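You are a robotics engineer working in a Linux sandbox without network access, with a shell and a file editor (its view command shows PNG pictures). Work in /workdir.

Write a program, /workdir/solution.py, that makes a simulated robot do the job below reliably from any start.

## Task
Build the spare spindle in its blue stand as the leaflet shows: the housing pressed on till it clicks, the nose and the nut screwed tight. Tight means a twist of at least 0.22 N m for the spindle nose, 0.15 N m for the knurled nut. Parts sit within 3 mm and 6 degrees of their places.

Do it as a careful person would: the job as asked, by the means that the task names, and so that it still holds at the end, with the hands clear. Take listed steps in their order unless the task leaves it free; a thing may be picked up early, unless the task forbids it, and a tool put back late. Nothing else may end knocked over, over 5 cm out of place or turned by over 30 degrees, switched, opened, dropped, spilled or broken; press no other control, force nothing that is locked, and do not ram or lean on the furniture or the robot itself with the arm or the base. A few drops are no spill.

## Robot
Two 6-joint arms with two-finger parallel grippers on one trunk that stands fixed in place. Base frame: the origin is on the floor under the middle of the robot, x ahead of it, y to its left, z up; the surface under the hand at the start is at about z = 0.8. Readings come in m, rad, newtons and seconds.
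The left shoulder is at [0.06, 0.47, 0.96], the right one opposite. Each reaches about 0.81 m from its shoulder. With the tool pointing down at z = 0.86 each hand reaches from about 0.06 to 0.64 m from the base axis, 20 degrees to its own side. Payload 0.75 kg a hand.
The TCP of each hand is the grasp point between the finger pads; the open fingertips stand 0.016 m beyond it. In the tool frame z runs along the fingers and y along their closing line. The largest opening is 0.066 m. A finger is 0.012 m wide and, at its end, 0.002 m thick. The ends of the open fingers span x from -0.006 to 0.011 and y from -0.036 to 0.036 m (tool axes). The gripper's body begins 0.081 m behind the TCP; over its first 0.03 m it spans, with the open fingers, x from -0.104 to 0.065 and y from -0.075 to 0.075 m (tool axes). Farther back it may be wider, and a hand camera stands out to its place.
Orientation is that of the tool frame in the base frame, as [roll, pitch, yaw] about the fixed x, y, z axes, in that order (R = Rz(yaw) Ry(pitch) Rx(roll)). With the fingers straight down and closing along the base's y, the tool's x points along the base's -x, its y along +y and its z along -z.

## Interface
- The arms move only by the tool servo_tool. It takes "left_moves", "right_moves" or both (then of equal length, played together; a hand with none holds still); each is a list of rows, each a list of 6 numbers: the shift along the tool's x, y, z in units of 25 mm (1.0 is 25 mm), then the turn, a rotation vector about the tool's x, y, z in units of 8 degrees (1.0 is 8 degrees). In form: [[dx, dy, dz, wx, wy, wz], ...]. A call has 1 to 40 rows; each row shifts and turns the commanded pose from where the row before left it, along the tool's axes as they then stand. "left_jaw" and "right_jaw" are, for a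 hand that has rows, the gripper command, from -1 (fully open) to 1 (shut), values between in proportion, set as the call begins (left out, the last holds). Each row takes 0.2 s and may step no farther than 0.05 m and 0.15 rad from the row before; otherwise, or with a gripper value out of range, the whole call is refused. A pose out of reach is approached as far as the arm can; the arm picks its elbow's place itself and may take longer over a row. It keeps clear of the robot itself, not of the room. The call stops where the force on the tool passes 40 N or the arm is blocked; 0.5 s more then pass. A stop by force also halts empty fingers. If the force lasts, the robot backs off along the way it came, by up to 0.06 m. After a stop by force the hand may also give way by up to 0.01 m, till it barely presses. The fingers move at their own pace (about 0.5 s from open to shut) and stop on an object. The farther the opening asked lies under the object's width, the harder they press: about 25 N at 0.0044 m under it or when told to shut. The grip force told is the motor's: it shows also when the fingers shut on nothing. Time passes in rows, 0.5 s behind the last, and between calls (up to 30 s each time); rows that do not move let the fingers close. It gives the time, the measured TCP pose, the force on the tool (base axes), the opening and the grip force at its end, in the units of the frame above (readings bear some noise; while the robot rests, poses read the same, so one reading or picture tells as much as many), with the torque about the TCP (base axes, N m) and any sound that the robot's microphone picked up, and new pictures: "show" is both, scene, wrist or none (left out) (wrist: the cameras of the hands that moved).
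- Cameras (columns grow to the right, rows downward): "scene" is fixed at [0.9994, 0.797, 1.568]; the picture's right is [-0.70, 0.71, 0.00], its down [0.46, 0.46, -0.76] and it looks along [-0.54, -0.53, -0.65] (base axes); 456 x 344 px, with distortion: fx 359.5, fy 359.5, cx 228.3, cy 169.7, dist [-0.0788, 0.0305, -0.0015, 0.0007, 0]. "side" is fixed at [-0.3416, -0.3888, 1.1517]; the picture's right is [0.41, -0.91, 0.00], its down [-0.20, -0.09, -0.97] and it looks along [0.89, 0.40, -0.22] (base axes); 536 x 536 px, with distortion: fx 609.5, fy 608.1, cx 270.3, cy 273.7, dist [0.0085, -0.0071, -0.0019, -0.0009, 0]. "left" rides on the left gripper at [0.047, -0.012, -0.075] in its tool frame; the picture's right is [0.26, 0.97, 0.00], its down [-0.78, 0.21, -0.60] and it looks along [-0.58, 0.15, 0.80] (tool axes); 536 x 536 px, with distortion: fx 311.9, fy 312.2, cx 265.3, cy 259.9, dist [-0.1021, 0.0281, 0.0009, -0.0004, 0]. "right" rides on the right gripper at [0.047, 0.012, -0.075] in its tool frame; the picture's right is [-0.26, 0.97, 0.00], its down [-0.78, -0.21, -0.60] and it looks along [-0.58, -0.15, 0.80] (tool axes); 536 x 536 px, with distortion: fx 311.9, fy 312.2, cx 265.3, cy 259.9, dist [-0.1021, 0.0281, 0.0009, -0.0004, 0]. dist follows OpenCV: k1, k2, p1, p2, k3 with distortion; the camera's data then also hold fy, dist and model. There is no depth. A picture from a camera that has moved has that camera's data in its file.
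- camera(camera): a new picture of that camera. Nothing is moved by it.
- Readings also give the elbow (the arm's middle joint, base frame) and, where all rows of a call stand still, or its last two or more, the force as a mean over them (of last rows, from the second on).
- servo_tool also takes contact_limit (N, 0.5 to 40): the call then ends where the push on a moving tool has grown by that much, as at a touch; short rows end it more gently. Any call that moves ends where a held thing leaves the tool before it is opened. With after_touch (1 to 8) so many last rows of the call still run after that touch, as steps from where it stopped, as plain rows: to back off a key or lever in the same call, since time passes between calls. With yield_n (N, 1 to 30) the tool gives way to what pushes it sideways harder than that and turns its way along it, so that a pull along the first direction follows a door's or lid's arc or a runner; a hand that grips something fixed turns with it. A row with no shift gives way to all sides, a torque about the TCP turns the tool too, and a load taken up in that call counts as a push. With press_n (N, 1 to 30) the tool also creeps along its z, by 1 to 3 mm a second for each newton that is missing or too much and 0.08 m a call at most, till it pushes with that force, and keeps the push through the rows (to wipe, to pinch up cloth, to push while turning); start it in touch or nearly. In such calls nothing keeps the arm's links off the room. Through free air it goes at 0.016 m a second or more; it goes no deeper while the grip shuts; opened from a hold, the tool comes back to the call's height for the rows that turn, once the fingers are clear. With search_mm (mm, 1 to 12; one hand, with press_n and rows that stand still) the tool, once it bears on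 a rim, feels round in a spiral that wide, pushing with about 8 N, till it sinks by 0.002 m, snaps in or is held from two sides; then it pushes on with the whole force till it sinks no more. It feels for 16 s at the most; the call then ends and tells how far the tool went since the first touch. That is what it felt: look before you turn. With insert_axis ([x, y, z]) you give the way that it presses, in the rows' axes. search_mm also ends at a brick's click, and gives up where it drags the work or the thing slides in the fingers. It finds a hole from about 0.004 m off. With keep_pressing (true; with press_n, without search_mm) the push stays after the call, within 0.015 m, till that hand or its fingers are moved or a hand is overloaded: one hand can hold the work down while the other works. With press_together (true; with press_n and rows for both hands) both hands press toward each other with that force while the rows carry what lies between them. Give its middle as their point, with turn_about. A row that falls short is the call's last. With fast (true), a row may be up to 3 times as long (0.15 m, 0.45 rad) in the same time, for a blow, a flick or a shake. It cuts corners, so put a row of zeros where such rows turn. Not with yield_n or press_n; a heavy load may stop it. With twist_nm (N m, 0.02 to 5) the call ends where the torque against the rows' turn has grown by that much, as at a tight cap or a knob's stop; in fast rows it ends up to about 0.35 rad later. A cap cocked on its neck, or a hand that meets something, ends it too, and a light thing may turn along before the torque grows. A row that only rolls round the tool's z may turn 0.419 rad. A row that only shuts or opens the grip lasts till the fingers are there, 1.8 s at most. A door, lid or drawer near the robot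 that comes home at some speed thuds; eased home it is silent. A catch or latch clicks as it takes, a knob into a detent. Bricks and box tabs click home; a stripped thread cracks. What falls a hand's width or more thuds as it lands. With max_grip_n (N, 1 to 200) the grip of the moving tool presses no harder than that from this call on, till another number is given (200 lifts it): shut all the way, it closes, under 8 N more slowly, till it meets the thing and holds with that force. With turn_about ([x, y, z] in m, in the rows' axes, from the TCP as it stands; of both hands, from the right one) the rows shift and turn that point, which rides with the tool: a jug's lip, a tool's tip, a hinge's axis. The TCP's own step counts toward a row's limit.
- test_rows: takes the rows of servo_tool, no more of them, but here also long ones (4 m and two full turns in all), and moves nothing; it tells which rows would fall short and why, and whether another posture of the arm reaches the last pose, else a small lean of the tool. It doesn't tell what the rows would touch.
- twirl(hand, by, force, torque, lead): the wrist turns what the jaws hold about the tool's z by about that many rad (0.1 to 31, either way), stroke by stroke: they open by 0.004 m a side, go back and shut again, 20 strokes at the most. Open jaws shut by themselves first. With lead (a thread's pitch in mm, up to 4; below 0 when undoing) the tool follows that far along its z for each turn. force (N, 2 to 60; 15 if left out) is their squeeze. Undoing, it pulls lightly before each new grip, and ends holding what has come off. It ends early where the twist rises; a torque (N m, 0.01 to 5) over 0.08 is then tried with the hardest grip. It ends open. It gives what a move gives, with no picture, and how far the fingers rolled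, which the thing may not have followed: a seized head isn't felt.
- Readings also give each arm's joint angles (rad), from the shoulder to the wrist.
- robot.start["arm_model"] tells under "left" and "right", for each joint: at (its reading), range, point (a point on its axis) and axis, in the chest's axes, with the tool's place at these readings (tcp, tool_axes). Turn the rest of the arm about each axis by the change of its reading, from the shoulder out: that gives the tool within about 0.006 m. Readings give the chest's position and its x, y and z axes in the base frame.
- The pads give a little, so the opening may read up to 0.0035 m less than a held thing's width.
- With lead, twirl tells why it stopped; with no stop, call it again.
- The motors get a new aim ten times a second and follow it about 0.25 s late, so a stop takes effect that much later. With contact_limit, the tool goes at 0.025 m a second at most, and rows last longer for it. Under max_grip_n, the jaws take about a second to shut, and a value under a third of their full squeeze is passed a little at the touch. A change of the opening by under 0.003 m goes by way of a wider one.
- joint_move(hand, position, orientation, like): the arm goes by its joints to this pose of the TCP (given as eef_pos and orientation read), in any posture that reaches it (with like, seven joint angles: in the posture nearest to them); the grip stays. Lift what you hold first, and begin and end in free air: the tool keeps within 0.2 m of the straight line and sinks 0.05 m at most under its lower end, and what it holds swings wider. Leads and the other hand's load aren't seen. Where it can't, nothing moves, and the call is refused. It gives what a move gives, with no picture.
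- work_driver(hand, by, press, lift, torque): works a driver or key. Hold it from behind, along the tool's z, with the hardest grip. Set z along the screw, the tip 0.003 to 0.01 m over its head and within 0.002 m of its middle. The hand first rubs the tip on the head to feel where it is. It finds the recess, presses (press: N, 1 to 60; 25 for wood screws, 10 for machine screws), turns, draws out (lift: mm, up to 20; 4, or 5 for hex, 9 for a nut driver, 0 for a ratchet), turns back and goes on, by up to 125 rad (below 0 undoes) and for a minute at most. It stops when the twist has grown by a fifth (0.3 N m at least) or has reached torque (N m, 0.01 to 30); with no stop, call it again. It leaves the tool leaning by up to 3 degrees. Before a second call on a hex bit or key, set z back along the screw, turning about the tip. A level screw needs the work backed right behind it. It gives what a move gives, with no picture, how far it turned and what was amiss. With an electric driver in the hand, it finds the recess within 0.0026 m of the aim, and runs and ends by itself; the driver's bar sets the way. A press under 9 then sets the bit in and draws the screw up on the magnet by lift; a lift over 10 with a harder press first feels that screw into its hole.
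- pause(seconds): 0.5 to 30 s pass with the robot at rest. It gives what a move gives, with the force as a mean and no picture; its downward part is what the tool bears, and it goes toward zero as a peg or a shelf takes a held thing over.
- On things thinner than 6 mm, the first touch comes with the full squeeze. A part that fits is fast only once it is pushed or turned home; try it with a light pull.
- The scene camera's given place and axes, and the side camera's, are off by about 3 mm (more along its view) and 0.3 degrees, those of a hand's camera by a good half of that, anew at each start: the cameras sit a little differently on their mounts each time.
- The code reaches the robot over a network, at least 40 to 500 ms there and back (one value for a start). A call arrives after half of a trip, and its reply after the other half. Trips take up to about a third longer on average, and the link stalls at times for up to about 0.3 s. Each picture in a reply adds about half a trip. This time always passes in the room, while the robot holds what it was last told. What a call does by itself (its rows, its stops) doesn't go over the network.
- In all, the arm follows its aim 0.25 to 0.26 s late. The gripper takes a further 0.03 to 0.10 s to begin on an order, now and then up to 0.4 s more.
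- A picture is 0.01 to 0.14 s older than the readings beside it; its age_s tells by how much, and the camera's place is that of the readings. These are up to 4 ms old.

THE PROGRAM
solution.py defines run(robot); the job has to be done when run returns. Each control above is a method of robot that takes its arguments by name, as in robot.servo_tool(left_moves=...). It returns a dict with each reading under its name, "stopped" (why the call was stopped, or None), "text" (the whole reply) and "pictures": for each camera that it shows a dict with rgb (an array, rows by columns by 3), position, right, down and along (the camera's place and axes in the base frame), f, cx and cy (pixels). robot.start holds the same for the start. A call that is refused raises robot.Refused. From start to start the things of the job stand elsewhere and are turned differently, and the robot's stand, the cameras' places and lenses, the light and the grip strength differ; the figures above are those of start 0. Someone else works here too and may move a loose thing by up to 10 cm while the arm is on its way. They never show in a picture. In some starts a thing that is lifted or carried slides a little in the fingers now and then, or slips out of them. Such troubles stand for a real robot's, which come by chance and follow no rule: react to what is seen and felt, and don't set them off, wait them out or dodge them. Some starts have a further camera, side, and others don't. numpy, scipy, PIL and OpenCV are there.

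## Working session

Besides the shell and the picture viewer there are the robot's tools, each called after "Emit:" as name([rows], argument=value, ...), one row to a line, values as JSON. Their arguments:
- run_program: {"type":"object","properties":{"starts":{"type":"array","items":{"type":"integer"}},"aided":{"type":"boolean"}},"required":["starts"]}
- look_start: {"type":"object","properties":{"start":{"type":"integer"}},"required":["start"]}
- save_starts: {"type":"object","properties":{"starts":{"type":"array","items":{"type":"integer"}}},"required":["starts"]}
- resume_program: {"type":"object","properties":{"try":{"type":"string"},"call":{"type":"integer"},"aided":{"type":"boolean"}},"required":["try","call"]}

Start 0 reads:
time_s: 0.0
left_eef_pos: [0.278, 0.0839, 1.0569]
left_orientation: [3.13, -0.005, -3.141]
left_force: [0.3, -0.3, 0.1]
left_torque: [0.01, -0.01, 0.07]
left_gripper_width: 0.0661
left_grip_force: 0.1
left_joint angles: [1.056, 0.307, 0.0, 1.168, 0.0, 1.679, 1.056]
left_elbow: [0.1345, 0.3427, 1.2272]
right_eef_pos: [0.301, -0.1857, 1.1013]
right_orientation: [-3.129, -0.012, 3.136]
right_force: [0.1, -0.3, -0.7]
right_torque: [0.01, 0.0, 0.01]
right_gripper_width: 0.0658
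right_grip_force: 0.0
right_joint angles: [0.866, 0.068, 0.0, 1.349, 0.002, 1.742, 0.871]
right_elbow: [0.1108, -0.408, 1.2568]
chest position: [0.0001, -0.0001, 0.9601]
chest axes: [[1.0, -0.0002, 0.0], [0.0002, 1.0, 0.0], [0.0, 0.0, 1.0]]
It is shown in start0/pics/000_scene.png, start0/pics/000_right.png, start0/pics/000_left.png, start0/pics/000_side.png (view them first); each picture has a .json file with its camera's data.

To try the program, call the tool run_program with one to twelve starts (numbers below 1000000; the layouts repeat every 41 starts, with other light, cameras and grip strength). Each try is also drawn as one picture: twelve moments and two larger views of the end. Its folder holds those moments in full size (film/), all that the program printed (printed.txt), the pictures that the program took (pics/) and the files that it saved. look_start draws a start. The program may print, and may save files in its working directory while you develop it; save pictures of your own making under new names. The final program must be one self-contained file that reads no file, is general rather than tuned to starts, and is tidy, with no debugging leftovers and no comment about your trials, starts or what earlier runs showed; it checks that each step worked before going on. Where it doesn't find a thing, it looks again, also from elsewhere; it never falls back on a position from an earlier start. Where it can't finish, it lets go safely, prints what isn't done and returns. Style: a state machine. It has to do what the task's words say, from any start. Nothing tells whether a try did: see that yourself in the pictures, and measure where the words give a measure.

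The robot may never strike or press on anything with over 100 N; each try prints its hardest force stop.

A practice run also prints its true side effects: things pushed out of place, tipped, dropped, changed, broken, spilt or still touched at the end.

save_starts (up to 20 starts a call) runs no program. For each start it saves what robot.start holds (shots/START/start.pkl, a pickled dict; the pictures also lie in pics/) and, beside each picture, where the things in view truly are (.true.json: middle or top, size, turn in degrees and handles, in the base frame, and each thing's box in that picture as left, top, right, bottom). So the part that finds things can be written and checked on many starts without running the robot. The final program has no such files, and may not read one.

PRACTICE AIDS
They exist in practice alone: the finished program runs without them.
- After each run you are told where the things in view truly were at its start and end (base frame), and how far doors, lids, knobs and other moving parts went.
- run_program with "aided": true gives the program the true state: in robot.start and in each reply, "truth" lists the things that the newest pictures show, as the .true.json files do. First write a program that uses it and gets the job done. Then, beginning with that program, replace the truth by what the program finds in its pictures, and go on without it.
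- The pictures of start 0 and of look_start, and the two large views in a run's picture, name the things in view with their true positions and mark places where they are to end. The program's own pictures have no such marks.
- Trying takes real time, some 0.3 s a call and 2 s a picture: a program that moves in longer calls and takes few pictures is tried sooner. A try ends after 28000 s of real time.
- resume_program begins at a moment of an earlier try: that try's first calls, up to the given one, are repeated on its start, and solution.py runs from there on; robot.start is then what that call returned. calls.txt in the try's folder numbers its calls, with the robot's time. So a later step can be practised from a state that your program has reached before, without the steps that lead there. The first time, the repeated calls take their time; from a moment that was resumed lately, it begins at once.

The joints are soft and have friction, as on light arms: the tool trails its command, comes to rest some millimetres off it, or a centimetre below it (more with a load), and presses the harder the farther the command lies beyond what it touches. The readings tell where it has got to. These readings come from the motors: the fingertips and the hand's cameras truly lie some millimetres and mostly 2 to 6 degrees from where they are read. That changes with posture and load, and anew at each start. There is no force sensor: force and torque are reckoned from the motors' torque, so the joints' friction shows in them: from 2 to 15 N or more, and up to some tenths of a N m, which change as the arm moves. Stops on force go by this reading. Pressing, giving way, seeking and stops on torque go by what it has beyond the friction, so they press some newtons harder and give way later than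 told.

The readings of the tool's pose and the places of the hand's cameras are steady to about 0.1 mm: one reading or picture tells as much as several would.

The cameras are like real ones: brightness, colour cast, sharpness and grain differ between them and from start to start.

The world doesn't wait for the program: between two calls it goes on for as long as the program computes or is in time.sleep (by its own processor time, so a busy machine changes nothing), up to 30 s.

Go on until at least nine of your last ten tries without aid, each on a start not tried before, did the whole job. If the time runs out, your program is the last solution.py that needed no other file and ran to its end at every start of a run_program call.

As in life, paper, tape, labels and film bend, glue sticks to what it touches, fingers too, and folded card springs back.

```bash
cd /workdir; ls -laR . | head -50; nproc; free -g; python3 -c "import cv2, scipy, numpy; print(cv2.__version__, scipy.__version__, numpy.__version__)"; pip list 2>/dev/null | head -50
```

```text
.:
total 16
drwxr-xr-x  4 agent agent 4096 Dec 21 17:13 .
drwxr-xr-x 22 root  root  4096 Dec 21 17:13 ..
drwxr-xr-x  2 agent agent 4096 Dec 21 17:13 pics
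drwxr-xr-x  3 agent agent 4096 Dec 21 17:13 start0

./pics:
total 8
drwxr-xr-x 2 agent agent 4096 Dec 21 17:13 .
drwxr-xr-x 4 agent agent 4096 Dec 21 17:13 ..

./start0:
total 12
drwxr-xr-x 3 agent agent 4096 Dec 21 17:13 .
drwxr-xr-x 4 agent agent 4096 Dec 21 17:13 ..
drwxr-xr-x 2 agent agent 4096 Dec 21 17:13 pics

./start0/pics:
total 1432
drwxr-xr-x 2 agent agent   4096 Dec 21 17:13 .
drwxr-xr-x 3 agent agent   4096 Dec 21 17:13 ..
-rw-r--r-- 1 agent agent    276 Jan  1  1970 000_left.json
-rw-r--r-- 1 agent agent 419840 Jan  1  1970 000_left.png
-rw-r--r-- 1 agent agent    280 Jan  1  1970 000_right.json
-rw-r--r-- 1 agent agent 373026 Jan  1  1970 000_right.png
-rw-r--r-- 1 agent agent    273 Jan  1  1970 000_scene.json
-rw-r--r-- 1 agent agent 256226 Jan  1  1970 000_scene.png
-rw-r--r-- 1 agent agent    279 Jan  1  1970 000_side.json
-rw-r--r-- 1 agent agent 384690 Jan  1  1970 000_side.png
2
               total        used        free      shared  buff/cache   available
Mem:               3           0           3           0           0           3
Swap:              0           0           0
4.12.0 1.16.1 2.3.5
```

View /workdir/start0/pics/000_scene.png

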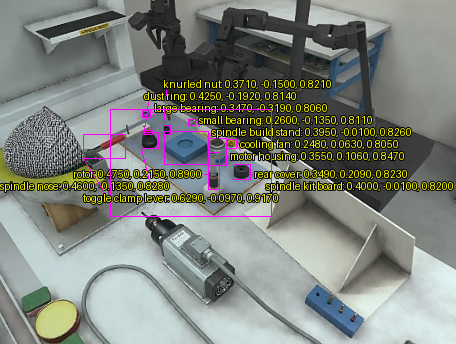

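View /workdir/start0/pics/000_right.png

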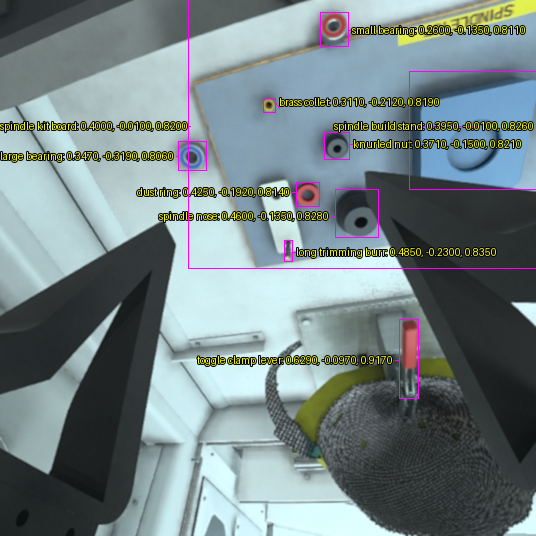

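View /workdir/start0/pics/000_left.png

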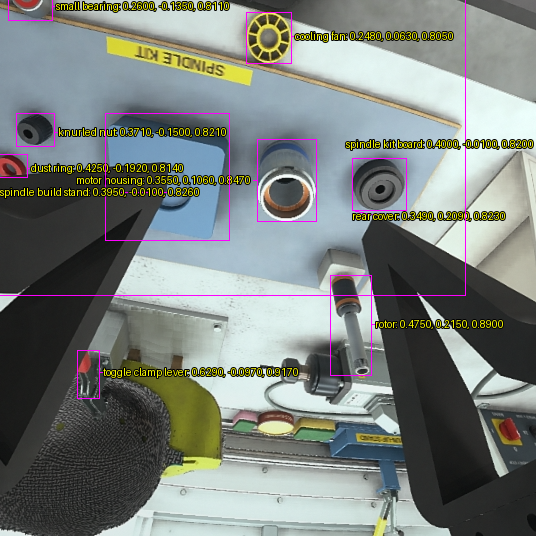

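View /workdir/start0/pics/000_side.png

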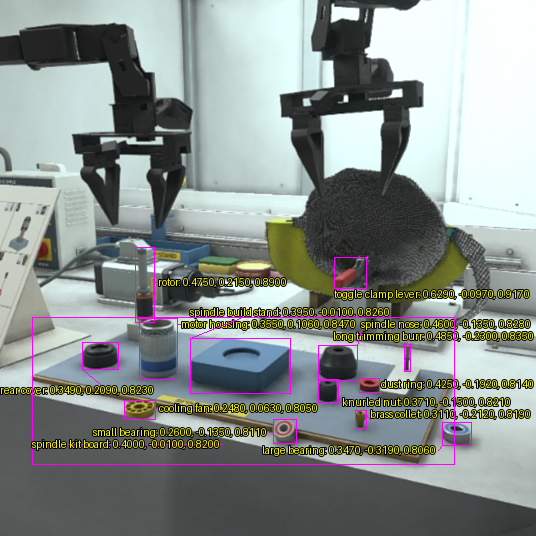

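Emit:
save_starts(starts=[0,1,2,3,4,5,6,7,8,9,10,11,12,13,14,15,16,17,18,19])

```text
shots/0: start.pkl, pics/000_scene.true.json, pics/000_right.true.json, pics/000_left.true.json, pics/000_side.true.json
shots/1: start.pkl, pics/000_scene.true.json, pics/000_right.true.json, pics/000_left.true.json, pics/000_side.true.json
shots/2: start.pkl, pics/000_scene.true.json, pics/000_right.true.json, pics/000_left.true.json, pics/000_side.true.json
shots/3: start.pkl, pics/000_scene.true.json, pics/000_right.true.json, pics/000_left.true.json, pics/000_side.true.json
shots/4: start.pkl, pics/000_scene.true.json, pics/000_right.true.json, pics/000_left.true.json, pics/000_side.true.json
shots/5: start.pkl, pics/000_scene.true.json, pics/000_right.true.json, pics/000_left.true.json, pics/000_side.true.json
shots/6: start.pkl, pics/000_scene.true.json, pics/000_right.true.json, pics/000_left.true.json, pics/000_side.true.json
shots/7: start.pkl, pics/000_scene.true.json, pics/000_right.true.json, pics/000_left.true.json, pics/000_side.true.json
shots/8: start.pkl, pics/000_scene.true.json, pics/000_right.true.json, pics/000_left.true.json, pics/000_side.true.json
shots/9: start.pkl, pics/000_scene.true.json, pics/000_right.true.json, pics/000_left.true.json, pics/000_side.true.json
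shots/10: start.pkl, pics/000_scene.true.json, pics/000_right.true.json, pics/000_left.true.json, pics/000_side.true.json
shots/11: start.pkl, pics/000_scene.true.json, pics/000_right.true.json, pics/000_left.true.json, pics/000_side.true.json
shots/12: start.pkl, pics/000_scene.true.json, pics/000_right.true.json, pics/000_left.true.json, pics/000_side.true.json
shots/13: start.pkl, pics/000_scene.true.json, pics/000_right.true.json, pics/000_left.true.json, pics/000_side.true.json
shots/14: start.pkl, pics/000_scene.true.json, pics/000_right.true.json, pics/000_left.true.json, pics/000_side.true.json
shots/15: start.pkl, pics/000_scene.true.json, pics/000_right.true.json, pics/000_left.true.json, pics/000_side.true.json
shots/16: start.pkl, pics/000_scene.true.json, pics/000_right.true.json, pics/000_left.true.json, pics/000_side.true.json
shots/17: start.pkl, pics/000_scene.true.json, pics/000_right.true.json, pics/000_left.true.json, pics/000_side.true.json
shots/18: start.pkl, pics/000_scene.true.json, pics/000_right.true.json, pics/000_left.true.json, pics/000_side.true.json
shots/19: start.pkl, pics/000_scene.true.json, pics/000_right.true.json, pics/000_left.true.json, pics/000_side.true.json
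```

```bash
cd /workdir; cat start0/pics/*.json; ls shots shots/0 shots/0/*; python3 -V; python3 -c "import torch" ; python3 -c "import sklearn"; python3 -c "import matplotlib"; which gcc g++ cc; python3 -c "import numba"; python3 -c "import mujoco"
```

```text
{"position": [0.232, 0.0698, 1.1326], "right": [-0.2561, 0.9665, 0.0145], "down": [0.7796, 0.1977, 0.5943], "along": [0.5715, 0.1635, -0.8041], "f": 311.9, "cx": 265.3, "cy": 259.9, "fy": 312.2, "dist": [-0.1021, 0.0281, 0.0009, -0.0004, 0], "model": "radial", "age_s": 0.109}{"position": [0.2552, -0.1726, 1.1778], "right": [0.2611, 0.9652, -0.0138], "down": [0.7823, -0.2032, 0.5888], "along": [0.5656, -0.1646, -0.8081], "f": 311.9, "cx": 265.3, "cy": 259.9, "fy": 312.2, "dist": [-0.1021, 0.0281, 0.0009, -0.0004, 0], "model": "radial", "age_s": 0.086}{"position": [0.9994, 0.797, 1.568], "right": [-0.7017, 0.7124, 0.0], "down": [0.4624, 0.4554, -0.7608], "along": [-0.542, -0.5339, -0.649], "f": 359.5, "cx": 228.3, "cy": 169.7, "fy": 359.5, "dist": [-0.0788, 0.0305, -0.0015, 0.0007, 0], "model": "radial", "age_s": 0.113}{"position": [-0.3416, -0.3888, 1.1517], "right": [0.4136, -0.9105, 0.0], "down": [-0.204, -0.0927, -0.9746], "along": [0.8873, 0.4031, -0.2241], "f": 609.5, "cx": 270.3, "cy": 273.7, "fy": 608.1, "dist": [0.0085, -0.0071, -0.0019, -0.0009, 0], "model": "radial", "age_s": 0.093}shots/0/start.pkl

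shots:
0
1
10
11
12
13
14
15
16
17
18
19
2
3
4
5
6
7
8
9

shots/0:
pics
start.pkl

shots/0/pics:
000_left.json
000_left.png
000_left.true.json
000_right.json
000_right.png
000_right.true.json
000_scene.json
000_scene.png
000_scene.true.json
000_side.json
000_side.png
000_side.true.json
Python 3.13.15Traceback (most recent call last):
  File "<string>", line 1, in <module>
    import torch
ModuleNotFoundError: No module named 'torch'
Traceback (most recent call last):
  File "<string>", line 1, in <module>
    import sklearn
ModuleNotFoundError: No module named 'sklearn'
Traceback (most recent call last):
  File "<string>", line 1, in <module>
    import matplotlib
ModuleNotFoundError: No module named 'matplotlib'
which: no gcc in (/usr/local/sbin:/usr/local/bin:/usr/sbin:/usr/bin:/sbin:/bin)
which: no g++ in (/usr/local/sbin:/usr/local/bin:/usr/sbin:/usr/bin:/sbin:/bin)
which: no cc in (/usr/local/sbin:/usr/local/bin:/usr/sbin:/usr/bin:/sbin:/bin)
Traceback (most recent call last):
  File "<string>", line 1, in <module>
    import numba
ModuleNotFoundError: No module named 'numba'
```

Emit:
save_starts(starts=[20,21,22,23,24,25,26,27,28,29,30,31,32,33,34,35,36,37,38,39])

```text
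shots/20: start.pkl, pics/000_scene.true.json, pics/000_right.true.json, pics/000_left.true.json, pics/000_side.true.json
shots/21: start.pkl, pics/000_scene.true.json, pics/000_right.true.json, pics/000_left.true.json, pics/000_side.true.json
shots/22: start.pkl, pics/000_scene.true.json, pics/000_right.true.json, pics/000_left.true.json, pics/000_side.true.json
shots/23: start.pkl, pics/000_scene.true.json, pics/000_right.true.json, pics/000_left.true.json, pics/000_side.true.json
shots/24: start.pkl, pics/000_scene.true.json, pics/000_right.true.json, pics/000_left.true.json, pics/000_side.true.json
shots/25: start.pkl, pics/000_scene.true.json, pics/000_right.true.json, pics/000_left.true.json, pics/000_side.true.json
shots/26: start.pkl, pics/000_scene.true.json, pics/000_right.true.json, pics/000_left.true.json, pics/000_side.true.json
shots/27: start.pkl, pics/000_scene.true.json, pics/000_right.true.json, pics/000_left.true.json, pics/000_side.true.json
shots/28: start.pkl, pics/000_scene.true.json, pics/000_right.true.json, pics/000_left.true.json, pics/000_side.true.json
shots/29: start.pkl, pics/000_scene.true.json, pics/000_right.true.json, pics/000_left.true.json, pics/000_side.true.json
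shots/30: start.pkl, pics/000_scene.true.json, pics/000_right.true.json, pics/000_left.true.json, pics/000_side.true.json
shots/31: start.pkl, pics/000_scene.true.json, pics/000_right.true.json, pics/000_left.true.json, pics/000_side.true.json
shots/32: start.pkl, pics/000_scene.true.json, pics/000_right.true.json, pics/000_left.true.json, pics/000_side.true.json
shots/33: start.pkl, pics/000_scene.true.json, pics/000_right.true.json, pics/000_left.true.json, pics/000_side.true.json
shots/34: start.pkl, pics/000_scene.true.json, pics/000_right.true.json, pics/000_left.true.json, pics/000_side.true.json
shots/35: start.pkl, pics/000_scene.true.json, pics/000_right.true.json, pics/000_left.true.json, pics/000_side.true.json
shots/36: start.pkl, pics/000_scene.true.json, pics/000_right.true.json, pics/000_left.true.json, pics/000_side.true.json
shots/37: start.pkl, pics/000_scene.true.json, pics/000_right.true.json, pics/000_left.true.json, pics/000_side.true.json
shots/38: start.pkl, pics/000_scene.true.json, pics/000_right.true.json, pics/000_left.true.json, pics/000_side.true.json
shots/39: start.pkl, pics/000_scene.true.json, pics/000_right.true.json, pics/000_left.true.json, pics/000_side.true.json
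```

```bash
cd /workdir; cat shots/0/pics/000_side.true.json; echo; python3 - <<'E'
import pickle
d=pickle.load(open('shots/0/start.pkl','rb'))
for k,v in d.items():
    if k=='pictures':
        for c,p in v.items(): print(c,{a:(b if a!='rgb' else b.shape) for a,b in p.items()})
    else: print(repr(k),v)
E
```

```text
{"time_s": 0.0, "things": [{"name": "rear cover", "centre": [0.349, 0.209, 0.823], "size": [0.052, 0.052, 0.026], "yaw": -38.0, "tilt": 0, "foot_top_z": [0.81, 0.836], "box": [82, 342, 118, 369]}, {"name": "small bearing", "centre": [0.26, -0.135, 0.811], "size": [0.026, 0.026, 0.012], "yaw": -45.0, "tilt": 30, "foot_top_z": [0.797, 0.826], "box": [273, 419, 296, 443]}, {"name": "rotor", "centre": [0.475, 0.215, 0.89], "size": [0.029, 0.029, 0.156], "yaw": -90.0, "tilt": 0, "foot_top_z": [0.812, 0.968], "box": [135, 247, 154, 322]}, {"name": "cooling fan", "centre": [0.248, 0.063, 0.805], "size": [0.038, 0.038, 0.01], "yaw": 162.0, "tilt": 0, "foot_top_z": [0.8, 0.81], "box": [124, 400, 155, 419]}, {"name": "large bearing", "centre": [0.347, -0.319, 0.806], "size": [0.032, 0.032, 0.013], "yaw": 153.0, "tilt": 0, "foot_top_z": [0.8, 0.813], "box": [442, 422, 471, 445]}, {"name": "dust ring", "centre": [0.425, -0.192, 0.814], "size": [0.028, 0.027, 0.009], "yaw": 3.0, "tilt": 0, "foot_top_z": [0.81, 0.819], "box": [359, 378, 379, 392]}, {"name": "brass collet", "centre": [0.311, -0.212, 0.819], "size": [0.012, 0.012, 0.018], "yaw": 135.0, "tilt": 0, "foot_top_z": [0.81, 0.828], "box": [355, 410, 366, 428]}, {"name": "long trimming burr", "centre": [0.485, -0.23, 0.835], "size": [0.008, 0.008, 0.05], "yaw": -90.0, "tilt": 0, "foot_top_z": [0.81, 0.86], "box": [404, 344, 410, 371]}, {"name": "motor housing", "centre": [0.355, 0.106, 0.847], "size": [0.052,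 0.052, 0.075], "yaw": 146.0, "tilt": 0, "foot_top_z": [0.81, 0.885], "box": [139, 318, 177, 379]}, {"name": "spindle nose", "centre": [0.46, -0.135, 0.828], "size": [0.055, 0.055, 0.036], "yaw": -90.0, "tilt": 0, "foot_top_z": [0.81, 0.846], "box": [318, 345, 357, 380]}, {"name": "knurled nut", "centre": [0.371, -0.15, 0.821], "size": [0.025, 0.024, 0.022], "yaw": -117.0, "tilt": 0, "foot_top_z": [0.81, 0.832], "box": [318, 379, 338, 402]}, {"name": "spindle build stand", "centre": [0.395, -0.01, 0.826], "size": [0.11, 0.11, 0.033], "yaw": -90.0, "tilt": 0, "foot_top_z": [0.81, 0.843], "box": [190, 338, 290, 393]}, {"name": "spindle kit board", "centre": [0.4, -0.01, 0.82], "size": [0.56, 0.26, 0.04], "yaw": -90.0, "tilt": 0, "foot_top_z": [0.8, 0.84], "box": [32, 317, 454, 464]}, {"name": "toggle clamp lever", "centre": [0.629, -0.097, 0.917], "handles": [[0.603, -0.097, 0.918]], "moves": "turns", "axis": [0.0, 1.0, 0.0], "pivot": [0.68, -0.097, 0.9], "now": -0.0, "shut_open": [0.0, 62.0], "box": [334, 257, 366, 288]}]}
'stopped' None
'text' time_s: 0.0
left_eef_pos: [0.278, 0.0839, 1.0569]
left_orientation: [3.13, -0.005, -3.141]
left_force: [0.3, -0.3, 0.1]
left_torque: [0.01, -0.01, 0.07]
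left_gripper_width: 0.0661
left_grip_force: 0.1
left_joint angles: [1.056, 0.307, 0.0, 1.168, 0.0, 1.679, 1.056]
left_elbow: [0.1345, 0.3427, 1.2272]
right_eef_pos: [0.301, -0.1857, 1.1013]
right_orientation: [-3.129, -0.012, 3.136]
right_force: [0.1, -0.3, -0.7]
right_torque: [0.01, 0.0, 0.01]
right_gripper_width: 0.0658
right_grip_force: 0.0
right_joint angles: [0.866, 0.068, 0.0, 1.349, 0.002, 1.742, 0.871]
right_elbow: [0.1108, -0.408, 1.2568]
chest position: [0.0001, -0.0001, 0.9601]
chest axes: [[1.0, -0.0002, 0.0], [0.0002, 1.0, 0.0], [0.0, 0.0, 1.0]]
'time_s' 0.0
'left_eef_pos' [0.278, 0.0839, 1.0569]
'left_orientation' [3.13, -0.005, -3.141]
'left_force' [0.3, -0.3, 0.1]
'left_torque' [0.01, -0.01, 0.07]
'left_gripper_width' 0.0661
'left_grip_force' 0.1
'left_joint angles' [1.056, 0.307, 0.0, 1.168, 0.0, 1.679, 1.056]
'left_elbow' [0.1345, 0.3427, 1.2272]
'right_eef_pos' [0.301, -0.1857, 1.1013]
'right_orientation' [-3.129, -0.012, 3.136]
'right_force' [0.1, -0.3, -0.7]
'right_torque' [0.01, 0.0, 0.01]
'right_gripper_width' 0.0658
'right_grip_force' 0.0
'right_joint angles' [0.866, 0.068, 0.0, 1.349, 0.002, 1.742, 0.871]
'right_elbow' [0.1108, -0.408, 1.2568]
'chest position' [0.0001, -0.0001, 0.9601]
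'chest axes' [[1.0, -0.0002, 0.0], [0.0002, 1.0, 0.0], [0.0, 0.0, 1.0]]
scene {'position': array([0.9994, 0.797 , 1.568 ]), 'right': array([-0.7017,  0.7124,  0.    ]), 'down': array([ 0.4624,  0.4554, -0.7608]), 'along': array([-0.542 , -0.5339, -0.649 ]), 'f': 359.5, 'cx': 228.3, 'cy': 169.7, 'fy': 359.5, 'dist': array([-0.0788,  0.0305, -0.0015,  0.0007,  0.    ]), 'model': 'radial', 'age_s': 0.113, 'rgb': (344, 456, 3)}
right {'position': array([ 0.2552, -0.1726,  1.1778]), 'right': array([ 0.2611,  0.9652, -0.0138]), 'down': array([ 0.7823, -0.2032,  0.5888]), 'along': array([ 0.5656, -0.1646, -0.8081]), 'f': 311.9, 'cx': 265.3, 'cy': 259.9, 'fy': 312.2, 'dist': array([-0.1021,  0.0281,  0.0009, -0.0004,  0.    ]), 'model': 'radial', 'age_s': 0.086, 'rgb': (536, 536, 3)}
left {'position': array([0.232 , 0.0698, 1.1326]), 'right': array([-0.2561,  0.9665,  0.0145]), 'down': array([0.7796, 0.1977, 0.5943]), 'along': array([ 0.5715,  0.1635, -0.8041]), 'f': 311.9, 'cx': 265.3, 'cy': 259.9, 'fy': 312.2, 'dist': array([-0.1021,  0.0281,  0.0009, -0.0004,  0.    ]), 'model': 'radial', 'age_s': 0.109, 'rgb': (536, 536, 3)}
side {'position': array([-0.3416, -0.3888,  1.1517]), 'right': array([ 0.4136, -0.9105,  0.    ]), 'down': array([-0.204 , -0.0927, -0.9746]), 'along': array([ 0.8873,  0.4031, -0.2241]), 'f': 609.5, 'cx': 270.3, 'cy': 273.7, 'fy': 608.1, 'dist': array([ 0.0085, -0.0071, -0.0019, -0.0009,  0.    ]), 'model': 'radial', 'age_s': 0.093, 'rgb': (536, 536, 3)}
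'arm_model' {'left': {'at': [1.05662, 0.30735, 0.00017, 1.1678, 0.00035, 1.6797, 1.0561], 'range': [[-3.05433, 3.05433], [-1.81514, 1.22173], [0.0, 0.0], [0.03491, 3.10669], [-3.05433, 3.05433], [-1.8326, 2.19911], [-3.05433, 3.05433]], 'point': [[0.06, 0.47, -0.048], [0.06, 0.47, 0.0], [0.06, 0.47, 0.0], [0.1325, 0.3416, 0.2679], [0.2304, 0.1682, 0.287], [0.2794, 0.0815, 0.2966], [0.2787, 0.0827, 0.1919]], 'axis': [[0.0, 0.0, -1.0], [0.8707, 0.4918, 0.0], [0.0, 0.0, 0.0], [0.8707, 0.4918, 0.0], [-0.4895, 0.8667, -0.0956], [0.8707, 0.4917, -0.0003], [0.0068, -0.0114, 0.9999]], 'slides': [False, False, False, False, False, False, False], 'tcp': [0.2781, 0.0838, 0.0969], 'tool_axes': [[-1.0, -0.0002, 0.006], [-0.0001, 0.9999, 0.0114], [-0.006, 0.0114, -0.9999]]}, 'right': {'at': [0.86638, 0.06824, 0.0, 1.34931, 0.00227, 1.74201, 0.87127], 'range': [[-3.05433, 3.05433], [-1.81514, 1.22173], [0.0, 0.0], [0.03491, 3.10669], [-3.05433, 3.05433], [-1.8326, 2.19911], [-3.05433, 3.05433]], 'point': [[0.06, -0.47, -0.0481], [0.06, -0.47, 0.0], [0.06, -0.47, 0.0], [0.1117, -0.4092, 0.2952], [0.2397, -0.2585, 0.3258], [0.3037, -0.1832, 0.3411], [0.3023, -0.1845, 0.2363]], 'axis': [[0.0, 0.0, 1.0], [-0.762, 0.6476, 0.0], [0.0, 0.0, 0.0], [-0.762, 0.6476, 0.0], [0.64, 0.7531, 0.1528], [-0.7622, 0.6473, 0.0022], [-0.0132, -0.0122, -0.9998]], 'slides': [False, False, False, False, False, False, False], 'tcp': [0.3011, -0.1857, 0.1414], 'tool_axes': [[-0.9999, 0.0053, 0.0124], [0.0052, 0.9999, -0.0122], [-0.0124, -0.0122, -0.9998]]}}
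```

Emit:
save_starts(starts=[40])

```text
shots/40: start.pkl, pics/000_scene.true.json, pics/000_right.true.json, pics/000_left.true.json, pics/000_side.true.json
```

```bash
cd /workdir; mkdir -p dev v; cat > dev/mont.py <<'E'
import cv2, numpy as np, sys
def mont(imgs, cols, labels=None, size=None):
    if size is None: size=(max(i.shape[1] for i in imgs),max(i.shape[0] for i in imgs))
    out=[]
    for k,i in enumerate(imgs):
        s=min(size[0]/i.shape[1],size[1]/i.shape[0])
        j=cv2.resize(i,(int(i.shape[1]*s),int(i.shape[0]*s)),interpolation=cv2.INTER_CUBIC if s>1 else cv2.INTER_AREA)
        c=np.zeros((size[1],size[0],3),np.uint8); c[:j.shape[0],:j.shape[1]]=j if j.ndim==3 else j[...,None]
        if labels: cv2.putText(c,str(labels[k]),(3,14),0,0.5,(0,0,255),1)
        out.append(c)
    while len(out)%cols: out.append(np.zeros_like(out[0]))
    return np.vstack([np.hstack(out[i:i+cols]) for i in range(0,len(out),cols)])
E
python3 - <<'E'
import sys; sys.path.insert(0,'dev')
from mont import *
import json,glob,os
ims=[cv2.imread(f'shots/{s}/pics/000_scene.png') for s in range(12)]
cv2.imwrite('v/a.png',mont(ims,4,list(range(12))))
ims=[cv2.imread(f'shots/{s}/pics/000_side.png') for s in range(12)]
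cv2.imwrite('v/b.png',mont(ims,4,list(range(12)),(460,460)))
for s in range(40):
    T={}
    for f in glob.glob(f'shots/{s}/pics/*.true.json'):
        for t in json.load(open(f))['things']: T[t['name']]=t
    print(s,os.path.exists(f'shots/{s}/pics/000_side.png'),' '.join(f"{n.split()[0][:3]}{n.split()[-1][:3]}:{t['centre'][0]*1000:.0f},{t['centre'][1]*1000:.0f}"+(f"/t{t['tilt']}" if t.get('tilt') else '') for n,t in sorted(T.items())), T['spindle kit board']['yaw'],T['spindle kit board']['foot_top_z'])
E
```

```text
0 True bracol:311,-212 coofan:248,63 dusrin:425,-192 knunut:371,-150 larbea:347,-319 lonbur:485,-230 mothou:355,106 reacov:349,209 rotrot:475,215 smabea:260,-135/t30 spista:395,-10 spiboa:400,-10 spinos:460,-135 toglev:629,-97 -90.0 [0.8, 0.84]
1 True blabur:690,181/t90 bracol:357,-306/t90 coofan:310,171 dusrin:285,-266 knunut:392,77 larbea:282,15 lonbur:485,-230 mothou:425,156 reacov:294,-126 rotrot:475,215 smabea:420,235 spista:395,-10 spiboa:400,-10 spilea:400,532 spinos:397,-149 toglev:629,-97 -90.0 [0.8, 0.84]
2 True blabur:690,181/t90 bracol:421,-272 colnut:690,208/t90 coofan:255,163/t18 dusrin:278,6 knunut:248,-92/t90 larbea:361,-180 lonbur:485,-230 mothou:399,155 reacov:471,99 rotrot:475,215 smabea:365,-114 spista:395,-10 spiboa:400,-10 spinos:316,-258 toglev:629,-97 -90.0 [0.8, 0.84]
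3 True bracol:450,-84 coofan:463,189 dusrin:476,-187 knunut:524,-267 larbea:398,128 lonbur:635,-180 mothou:430,296 reacov:431,57 rotrot:625,265 smabea:396,-98 spista:545,40 spiboa:550,40 spinos:564,-85 -90.0 [0.8, 0.84]
4 True blabur:690,81/t90 bracol:452,-397 caroff:715,-379/t1 coofan:323,27 dusrin:357,-193 knunut:244,-311 larbea:386,-420 lonbur:485,-330 mothou:411,9 reacov:277,139 rotrot:475,115 smabea:257,-118/t90 spista:395,-110 spiboa:400,-110 spinos:260,-379/t13 toglev:629,-197 -90.0 [0.8, 0.84]
5 True bracol:376,-123 caroff:715,-279/t1 coofan:331,257 dusrin:314,84 knunut:302,-118 larbea:252,-198 lonbur:485,-230 mothou:387,126 reacov:272,-24 rotrot:475,215 smabea:458,117 spista:395,-10 spiboa:400,-10 spinos:283,-315/t12 toglev:629,-97 -90.0 [0.8, 0.84]
6 True blabur:690,181/t90 bracol:455,-112 colnut:690,208/t90 coofan:298,245 dusrin:337,-245 knunut:388,-268 larbea:263,-210/t32 lonbur:485,-230 mothou:442,84 reacov:410,155 rotrot:475,215 smabea:389,242 spista:395,-10 spiboa:400,-10 spinos:378,-164 toglev:629,-97 -90.0 [0.8, 0.84]
7 True bracol:412,-181 caroff:715,-279/t1 coofan:273,90 dusrin:314,-127 knunut:448,-282 larbea:393,-133 lonbur:485,-230 mothou:448,94 reacov:283,266 rotrot:475,215 smabea:376,225 spista:395,-10 spiboa:400,-10 spinos:460,-135 togarm:768,-97 toglev:629,-97 -90.0 [0.8, 0.84]
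8 True bracol:284,36 caroff:715,-279/t1 coofan:285,-89 dusrin:315,-296/t36 knunut:300,-227 larbea:283,-165 lonbur:485,-230 mothou:368,-140 reacov:363,-220 rotrot:475,215 smabea:308,231 spista:395,-10 spiboa:400,-10 spinos:468,-288 togarm:768,-97 toglev:629,-97 -90.0 [0.8, 0.84]
9 True bracol:289,-226 coofan:439,188 dusrin:488,-323 knunut:497,-184 larbea:489,-244 lonbur:535,-280 mothou:324,161 reacov:331,42 rotrot:525,165 smabea:407,41 spista:445,-60 spiboa:450,-60 spinos:323,-71 toglev:679,-147 -90.0 [0.8, 0.84]
10 True blabur:690,181/t90 bracol:314,-353/t90 coofan:292,280/t22 dusrin:288,-245 knunut:280,-50 larbea:392,-176 lonbur:485,-230 mothou:397,151 reacov:286,184 rotrot:475,215 smabea:323,-98 spista:395,-10 spiboa:400,-10 spilea:406,532 spinos:403,-317/t11 toglev:629,-97 -90.0 [0.8, 0.84]
11 True blabur:690,131/t90 bracol:363,-226 colnut:690,158/t90 coofan:295,-73 dusrin:248,-337 knunut:468,-365 larbea:251,58 lonbur:485,-280 mothou:291,-187 reacov:306,180 rotrot:475,165 smabea:427,211 spista:395,-60 spiboa:400,-60 spinos:332,-285 toglev:629,-147 -90.0 [0.8, 0.84]
12 True bracol:333,-303 caroff:715,-279/t1 coofan:452,137 dusrin:305,-162 knunut:248,-221 larbea:261,21/t27 lonbur:485,-230 mothou:476,-140 reacov:283,98 rotrot:475,215 smabea:370,177 spista:395,-10 spiboa:400,-10 spinos:386,-155 toglev:629,-97 -90.0 [0.8, 0.84]
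13 True bracol:524,-183 caroff:765,-429/t1 coofan:451,70 dusrin:524,-307 knunut:504,-466/t90 larbea:327,-206 lonbur:535,-380 mothou:473,-6 reacov:372,6 rotrot:525,65 smabea:314,-127/t45 spista:445,-160 spiboa:450,-160 spilea:450,398 spinos:454,-272 toglev:679,-247 -90.0 [0.8, 0.84]
14 True bracol:302,-222 caroff:715,-279/t1 coofan:390,203 dusrin:277,-127 knunut:360,-215 larbea:341,105 lonbur:485,-230 mothou:452,-143 reacov:259,275/t18 rotrot:475,215 smabea:323,230 spista:395,-10 spiboa:400,-10 spinos:313,-282 togarm:768,-97 toglev:629,-97 -90.0 [0.8, 0.84]
15 True blabur:690,181/t90 bracol:459,-174 coofan:419,239 dusrin:391,-119 knunut:363,-311/t90 larbea:298,-191 lonbur:485,-230 mothou:422,119 reacov:325,218 rotrot:475,215 smabea:303,-59 spista:395,-10 spiboa:400,-10 spilea:400,500 spinos:455,-116 toglev:629,-97 -90.0 [0.8, 0.84]
16 True blabur:690,181/t90 bracol:260,-211 coofan:287,235 dusrin:436,-278 knunut:255,-78 larbea:283,-163 lonbur:485,-230 mothou:478,143 reacov:257,113/t17 rotrot:475,215 smabea:401,84 spista:395,-10 spiboa:400,-10 spilea:404,510 spinos:345,-201 toglev:629,-97 -90.0 [0.8, 0.84]
17 True bracol:490,-255 coofan:510,242 dusrin:415,-114/t40 knunut:398,97 larbea:511,-188 lonbur:635,-180 mothou:401,-33/t17 reacov:430,207 rotrot:625,265 smabea:554,152 spista:545,40 spiboa:550,40 spinos:610,-85 -90.0 [0.8, 0.84]
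18 True bracol:360,-188 coofan:338,-107 dusrin:377,-336 knunut:429,-316 larbea:445,-193 lonbur:535,-280 mothou:484,44 reacov:306,16/t17 rotrot:525,165 smabea:307,193/t90 spista:445,-60 spiboa:450,-60 spilea:415,451 spinos:529,-212 toglev:679,-147 -90.0 [0.8, 0.84]
19 True blabur:690,181/t90 bracol:440,-104 coofan:263,9/t24 dusrin:469,-193 knunut:273,-168 larbea:359,-141 lonbur:485,-230 mothou:285,-77 reacov:263,238/t21 rotrot:475,215 smabea:472,140 spista:395,-10 spiboa:400,-10 spilea:383,513 spinos:448,-279 toglev:629,-97 -90.0 [0.8, 0.84]
20 True bracol:453,-71 coofan:384,367 dusrin:402,-37 knunut:355,-168/t25 larbea:463,-188 lonbur:585,-130 mothou:515,250 reacov:387,70 rotrot:575,315 smabea:440,307 spista:495,90 spiboa:500,90 spinos:572,-50 toglev:729,3 -90.0 [0.8, 0.84]
21 True bracol:549,-280 coofan:352,-135/t16 dusrin:355,-205 knunut:536,-206 larbea:387,-387 lonbur:585,-330 mothou:532,25 reacov:360,145/t19 rotrot:575,115 smabea:411,-126 spista:495,-110 spiboa:500,-110 spilea:465,445 spinos:579,-384 -90.0 [0.8, 0.84]
22 True blabur:690,181/t90 bracol:348,-227 coofan:281,298 dusrin:479,-33 knunut:244,-142/t90 larbea:280,-23 lonbur:485,-230 mothou:466,119 reacov:344,90 rotrot:475,215 smabea:430,193 spista:395,-10 spiboa:400,-10 spilea:425,500 spinos:444,-310/t13 toglev:629,-97 -90.0 [0.8, 0.84]
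23 True bracol:362,-332 caroff:715,-329/t1 coofan:414,158 dusrin:441,-337 knunut:382,-298 larbea:264,-293/t34 lonbur:485,-280 mothou:375,91 reacov:291,-80 rotrot:475,165 smabea:255,95 spista:395,-60 spiboa:400,-60 spinos:421,-171 toglev:629,-147 -90.0 [0.8, 0.84]
24 True bracol:420,-246 coofan:536,156 dusrin:354,-132 knunut:523,-83 larbea:514,-134 lonbur:585,-180 mothou:390,57 reacov:372,145 rotrot:575,265 smabea:364,240/t46 spista:495,40 spiboa:500,40 spinos:524,-264/t12 -90.0 [0.8, 0.84]
25 True bracol:469,-118 coofan:491,213 dusrin:346,-29 knunut:403,8 larbea:351,236 lonbur:585,-180 mothou:573,159 reacov:402,155 rotrot:575,265 smabea:405,277 spista:495,40 spiboa:500,40 spilea:485,566 spinos:414,-156 toglev:729,-47 -90.0 [0.8, 0.84]
26 True bracol:380,-223 caroff:715,-279/t1 coofan:307,213 dusrin:262,-228/t30 knunut:245,7 larbea:410,93 lonbur:485,-230 mothou:417,166 reacov:401,-148 rotrot:475,215 smabea:290,-2 spista:395,-10 spiboa:400,-10 spinos:420,-303/t16 togarm:768,-97 toglev:629,-97 -90.0 [0.8, 0.84]
27 True blabur:690,81/t90 bracol:398,-415 coofan:285,128 dusrin:360,-401/t25 knunut:450,-200 larbea:393,-201 lonbur:485,-330 mothou:274,-93 reacov:297,-3 rotrot:475,115 smabea:246,62 spista:395,-110 spiboa:400,-110 spilea:385,406 spinos:289,-416/t11 toglev:629,-197 -90.0 [0.8, 0.84]
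28 True blabur:690,181/t90 bracol:412,-139 coofan:297,250 dusrin:477,-175 knunut:467,-306/t90 larbea:265,-75/t36 lonbur:485,-230 mothou:441,120 reacov:305,126 rotrot:475,215 smabea:377,-129 spista:395,-10 spiboa:400,-10 spilea:410,518 spinos:286,-285/t18 toglev:629,-97 -90.0 [0.8, 0.84]
29 True bracol:411,-117 caroff:715,-279/t1 coofan:304,243 dusrin:249,-84 knunut:421,-275 larbea:304,133 lonbur:485,-230 mothou:388,89 reacov:420,226 rotrot:475,215 smabea:292,25 spista:395,-10 spiboa:400,-10 spinos:280,-220 toglev:629,-97 -90.0 [0.8, 0.84]
30 True blabur:690,181/t90 bracol:333,-228 colnut:690,208/t90 coofan:297,300 dusrin:353,-158 knunut:445,-119 larbea:314,-298/t29 lonbur:485,-230 mothou:419,109 reacov:283,49 rotrot:475,215 smabea:275,119 spista:395,-10 spiboa:400,-10 spinos:464,-305/t15 toglev:629,-97 -90.0 [0.8, 0.84]
31 True bracol:338,-94 coofan:392,202 dusrin:371,-209 knunut:463,-366/t90 larbea:458,124 lonbur:585,-280 mothou:555,65 reacov:561,-211 rotrot:575,165 smabea:415,76 spista:495,-60 spiboa:500,-60 spilea:482,452 spinos:354,-32/t15 -90.0 [0.8, 0.84]
32 True blabur:690,131/t90 bracol:304,-216 colnut:690,158/t90 coofan:305,35 dusrin:255,-194 knunut:247,-137 larbea:310,-349/t27 lonbur:485,-280 mothou:432,46 reacov:290,128 rotrot:475,165 smabea:294,214 spista:395,-60 spiboa:400,-60 spinos:410,-184 toglev:629,-147 -90.0 [0.8, 0.84]
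33 True bracol:539,-90 coofan:408,334 dusrin:552,-218 knunut:459,-157 larbea:434,-98 lonbur:585,-130 mothou:500,206 reacov:380,98 rotrot:575,315 smabea:468,-3 spista:495,90 spiboa:500,90 spilea:486,616 spinos:560,-35 toglev:729,3 -90.0 [0.8, 0.84]
34 True bracol:435,-300/t90 caroff:715,-279/t1 coofan:283,-28 dusrin:256,-140 knunut:471,-306/t90 larbea:312,81 lonbur:485,-230 mothou:427,143 reacov:272,246 rotrot:475,215 smabea:249,107 spista:395,-10 spiboa:400,-10 spinos:283,-318 toglev:629,-97 -90.0 [0.8, 0.84]
35 True blabur:690,181/t90 bracol:359,-187 coofan:408,189 dusrin:381,-95 knunut:462,-116 larbea:264,74/t34 lonbur:485,-230 mothou:411,94 reacov:281,-17 rotrot:475,215 smabea:262,175/t35 spista:395,-10 spiboa:400,-10 spilea:381,540 spinos:259,-269/t16 toglev:629,-97 -90.0 [0.8, 0.84]
36 True bracol:392,-184 coofan:401,232 dusrin:318,-317 knunut:245,-182 larbea:375,-131 lonbur:485,-230 mothou:401,125 reacov:288,-79 rotrot:475,215 smabea:325,130 spista:395,-10 spiboa:400,-10 spinos:450,-176 toglev:629,-97 -90.0 [0.8, 0.84]
37 True bracol:484,-168 coofan:436,175 dusrin:382,-213 knunut:449,-175 larbea:374,-156 lonbur:585,-180 mothou:531,148 reacov:391,83 rotrot:575,265 smabea:356,199 spista:495,40 spiboa:500,40 spinos:486,-86 toglev:729,-47 -90.0 [0.8, 0.84]
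38 True blabur:690,81/t90 bracol:244,-213 colnut:690,108/t90 coofan:253,20/t17 dusrin:354,-345 knunut:377,-406 larbea:282,-290 lonbur:485,-330 mothou:437,-7 reacov:276,187/t15 rotrot:475,115 smabea:264,-159/t42 spista:395,-110 spiboa:400,-110 spilea:425,400 spinos:431,-274 -90.0 [0.8, 0.84]
39 True bracol:399,-195 coofan:380,56 dusrin:282,-105 knunut:248,-47 larbea:250,-265 lonbur:485,-280 mothou:413,134 reacov:273,205 rotrot:475,165 smabea:294,29 spista:395,-60 spiboa:400,-60 spilea:397,486 spinos:458,-356/t15 toglev:629,-147 -90.0 [0.8, 0.84]
```

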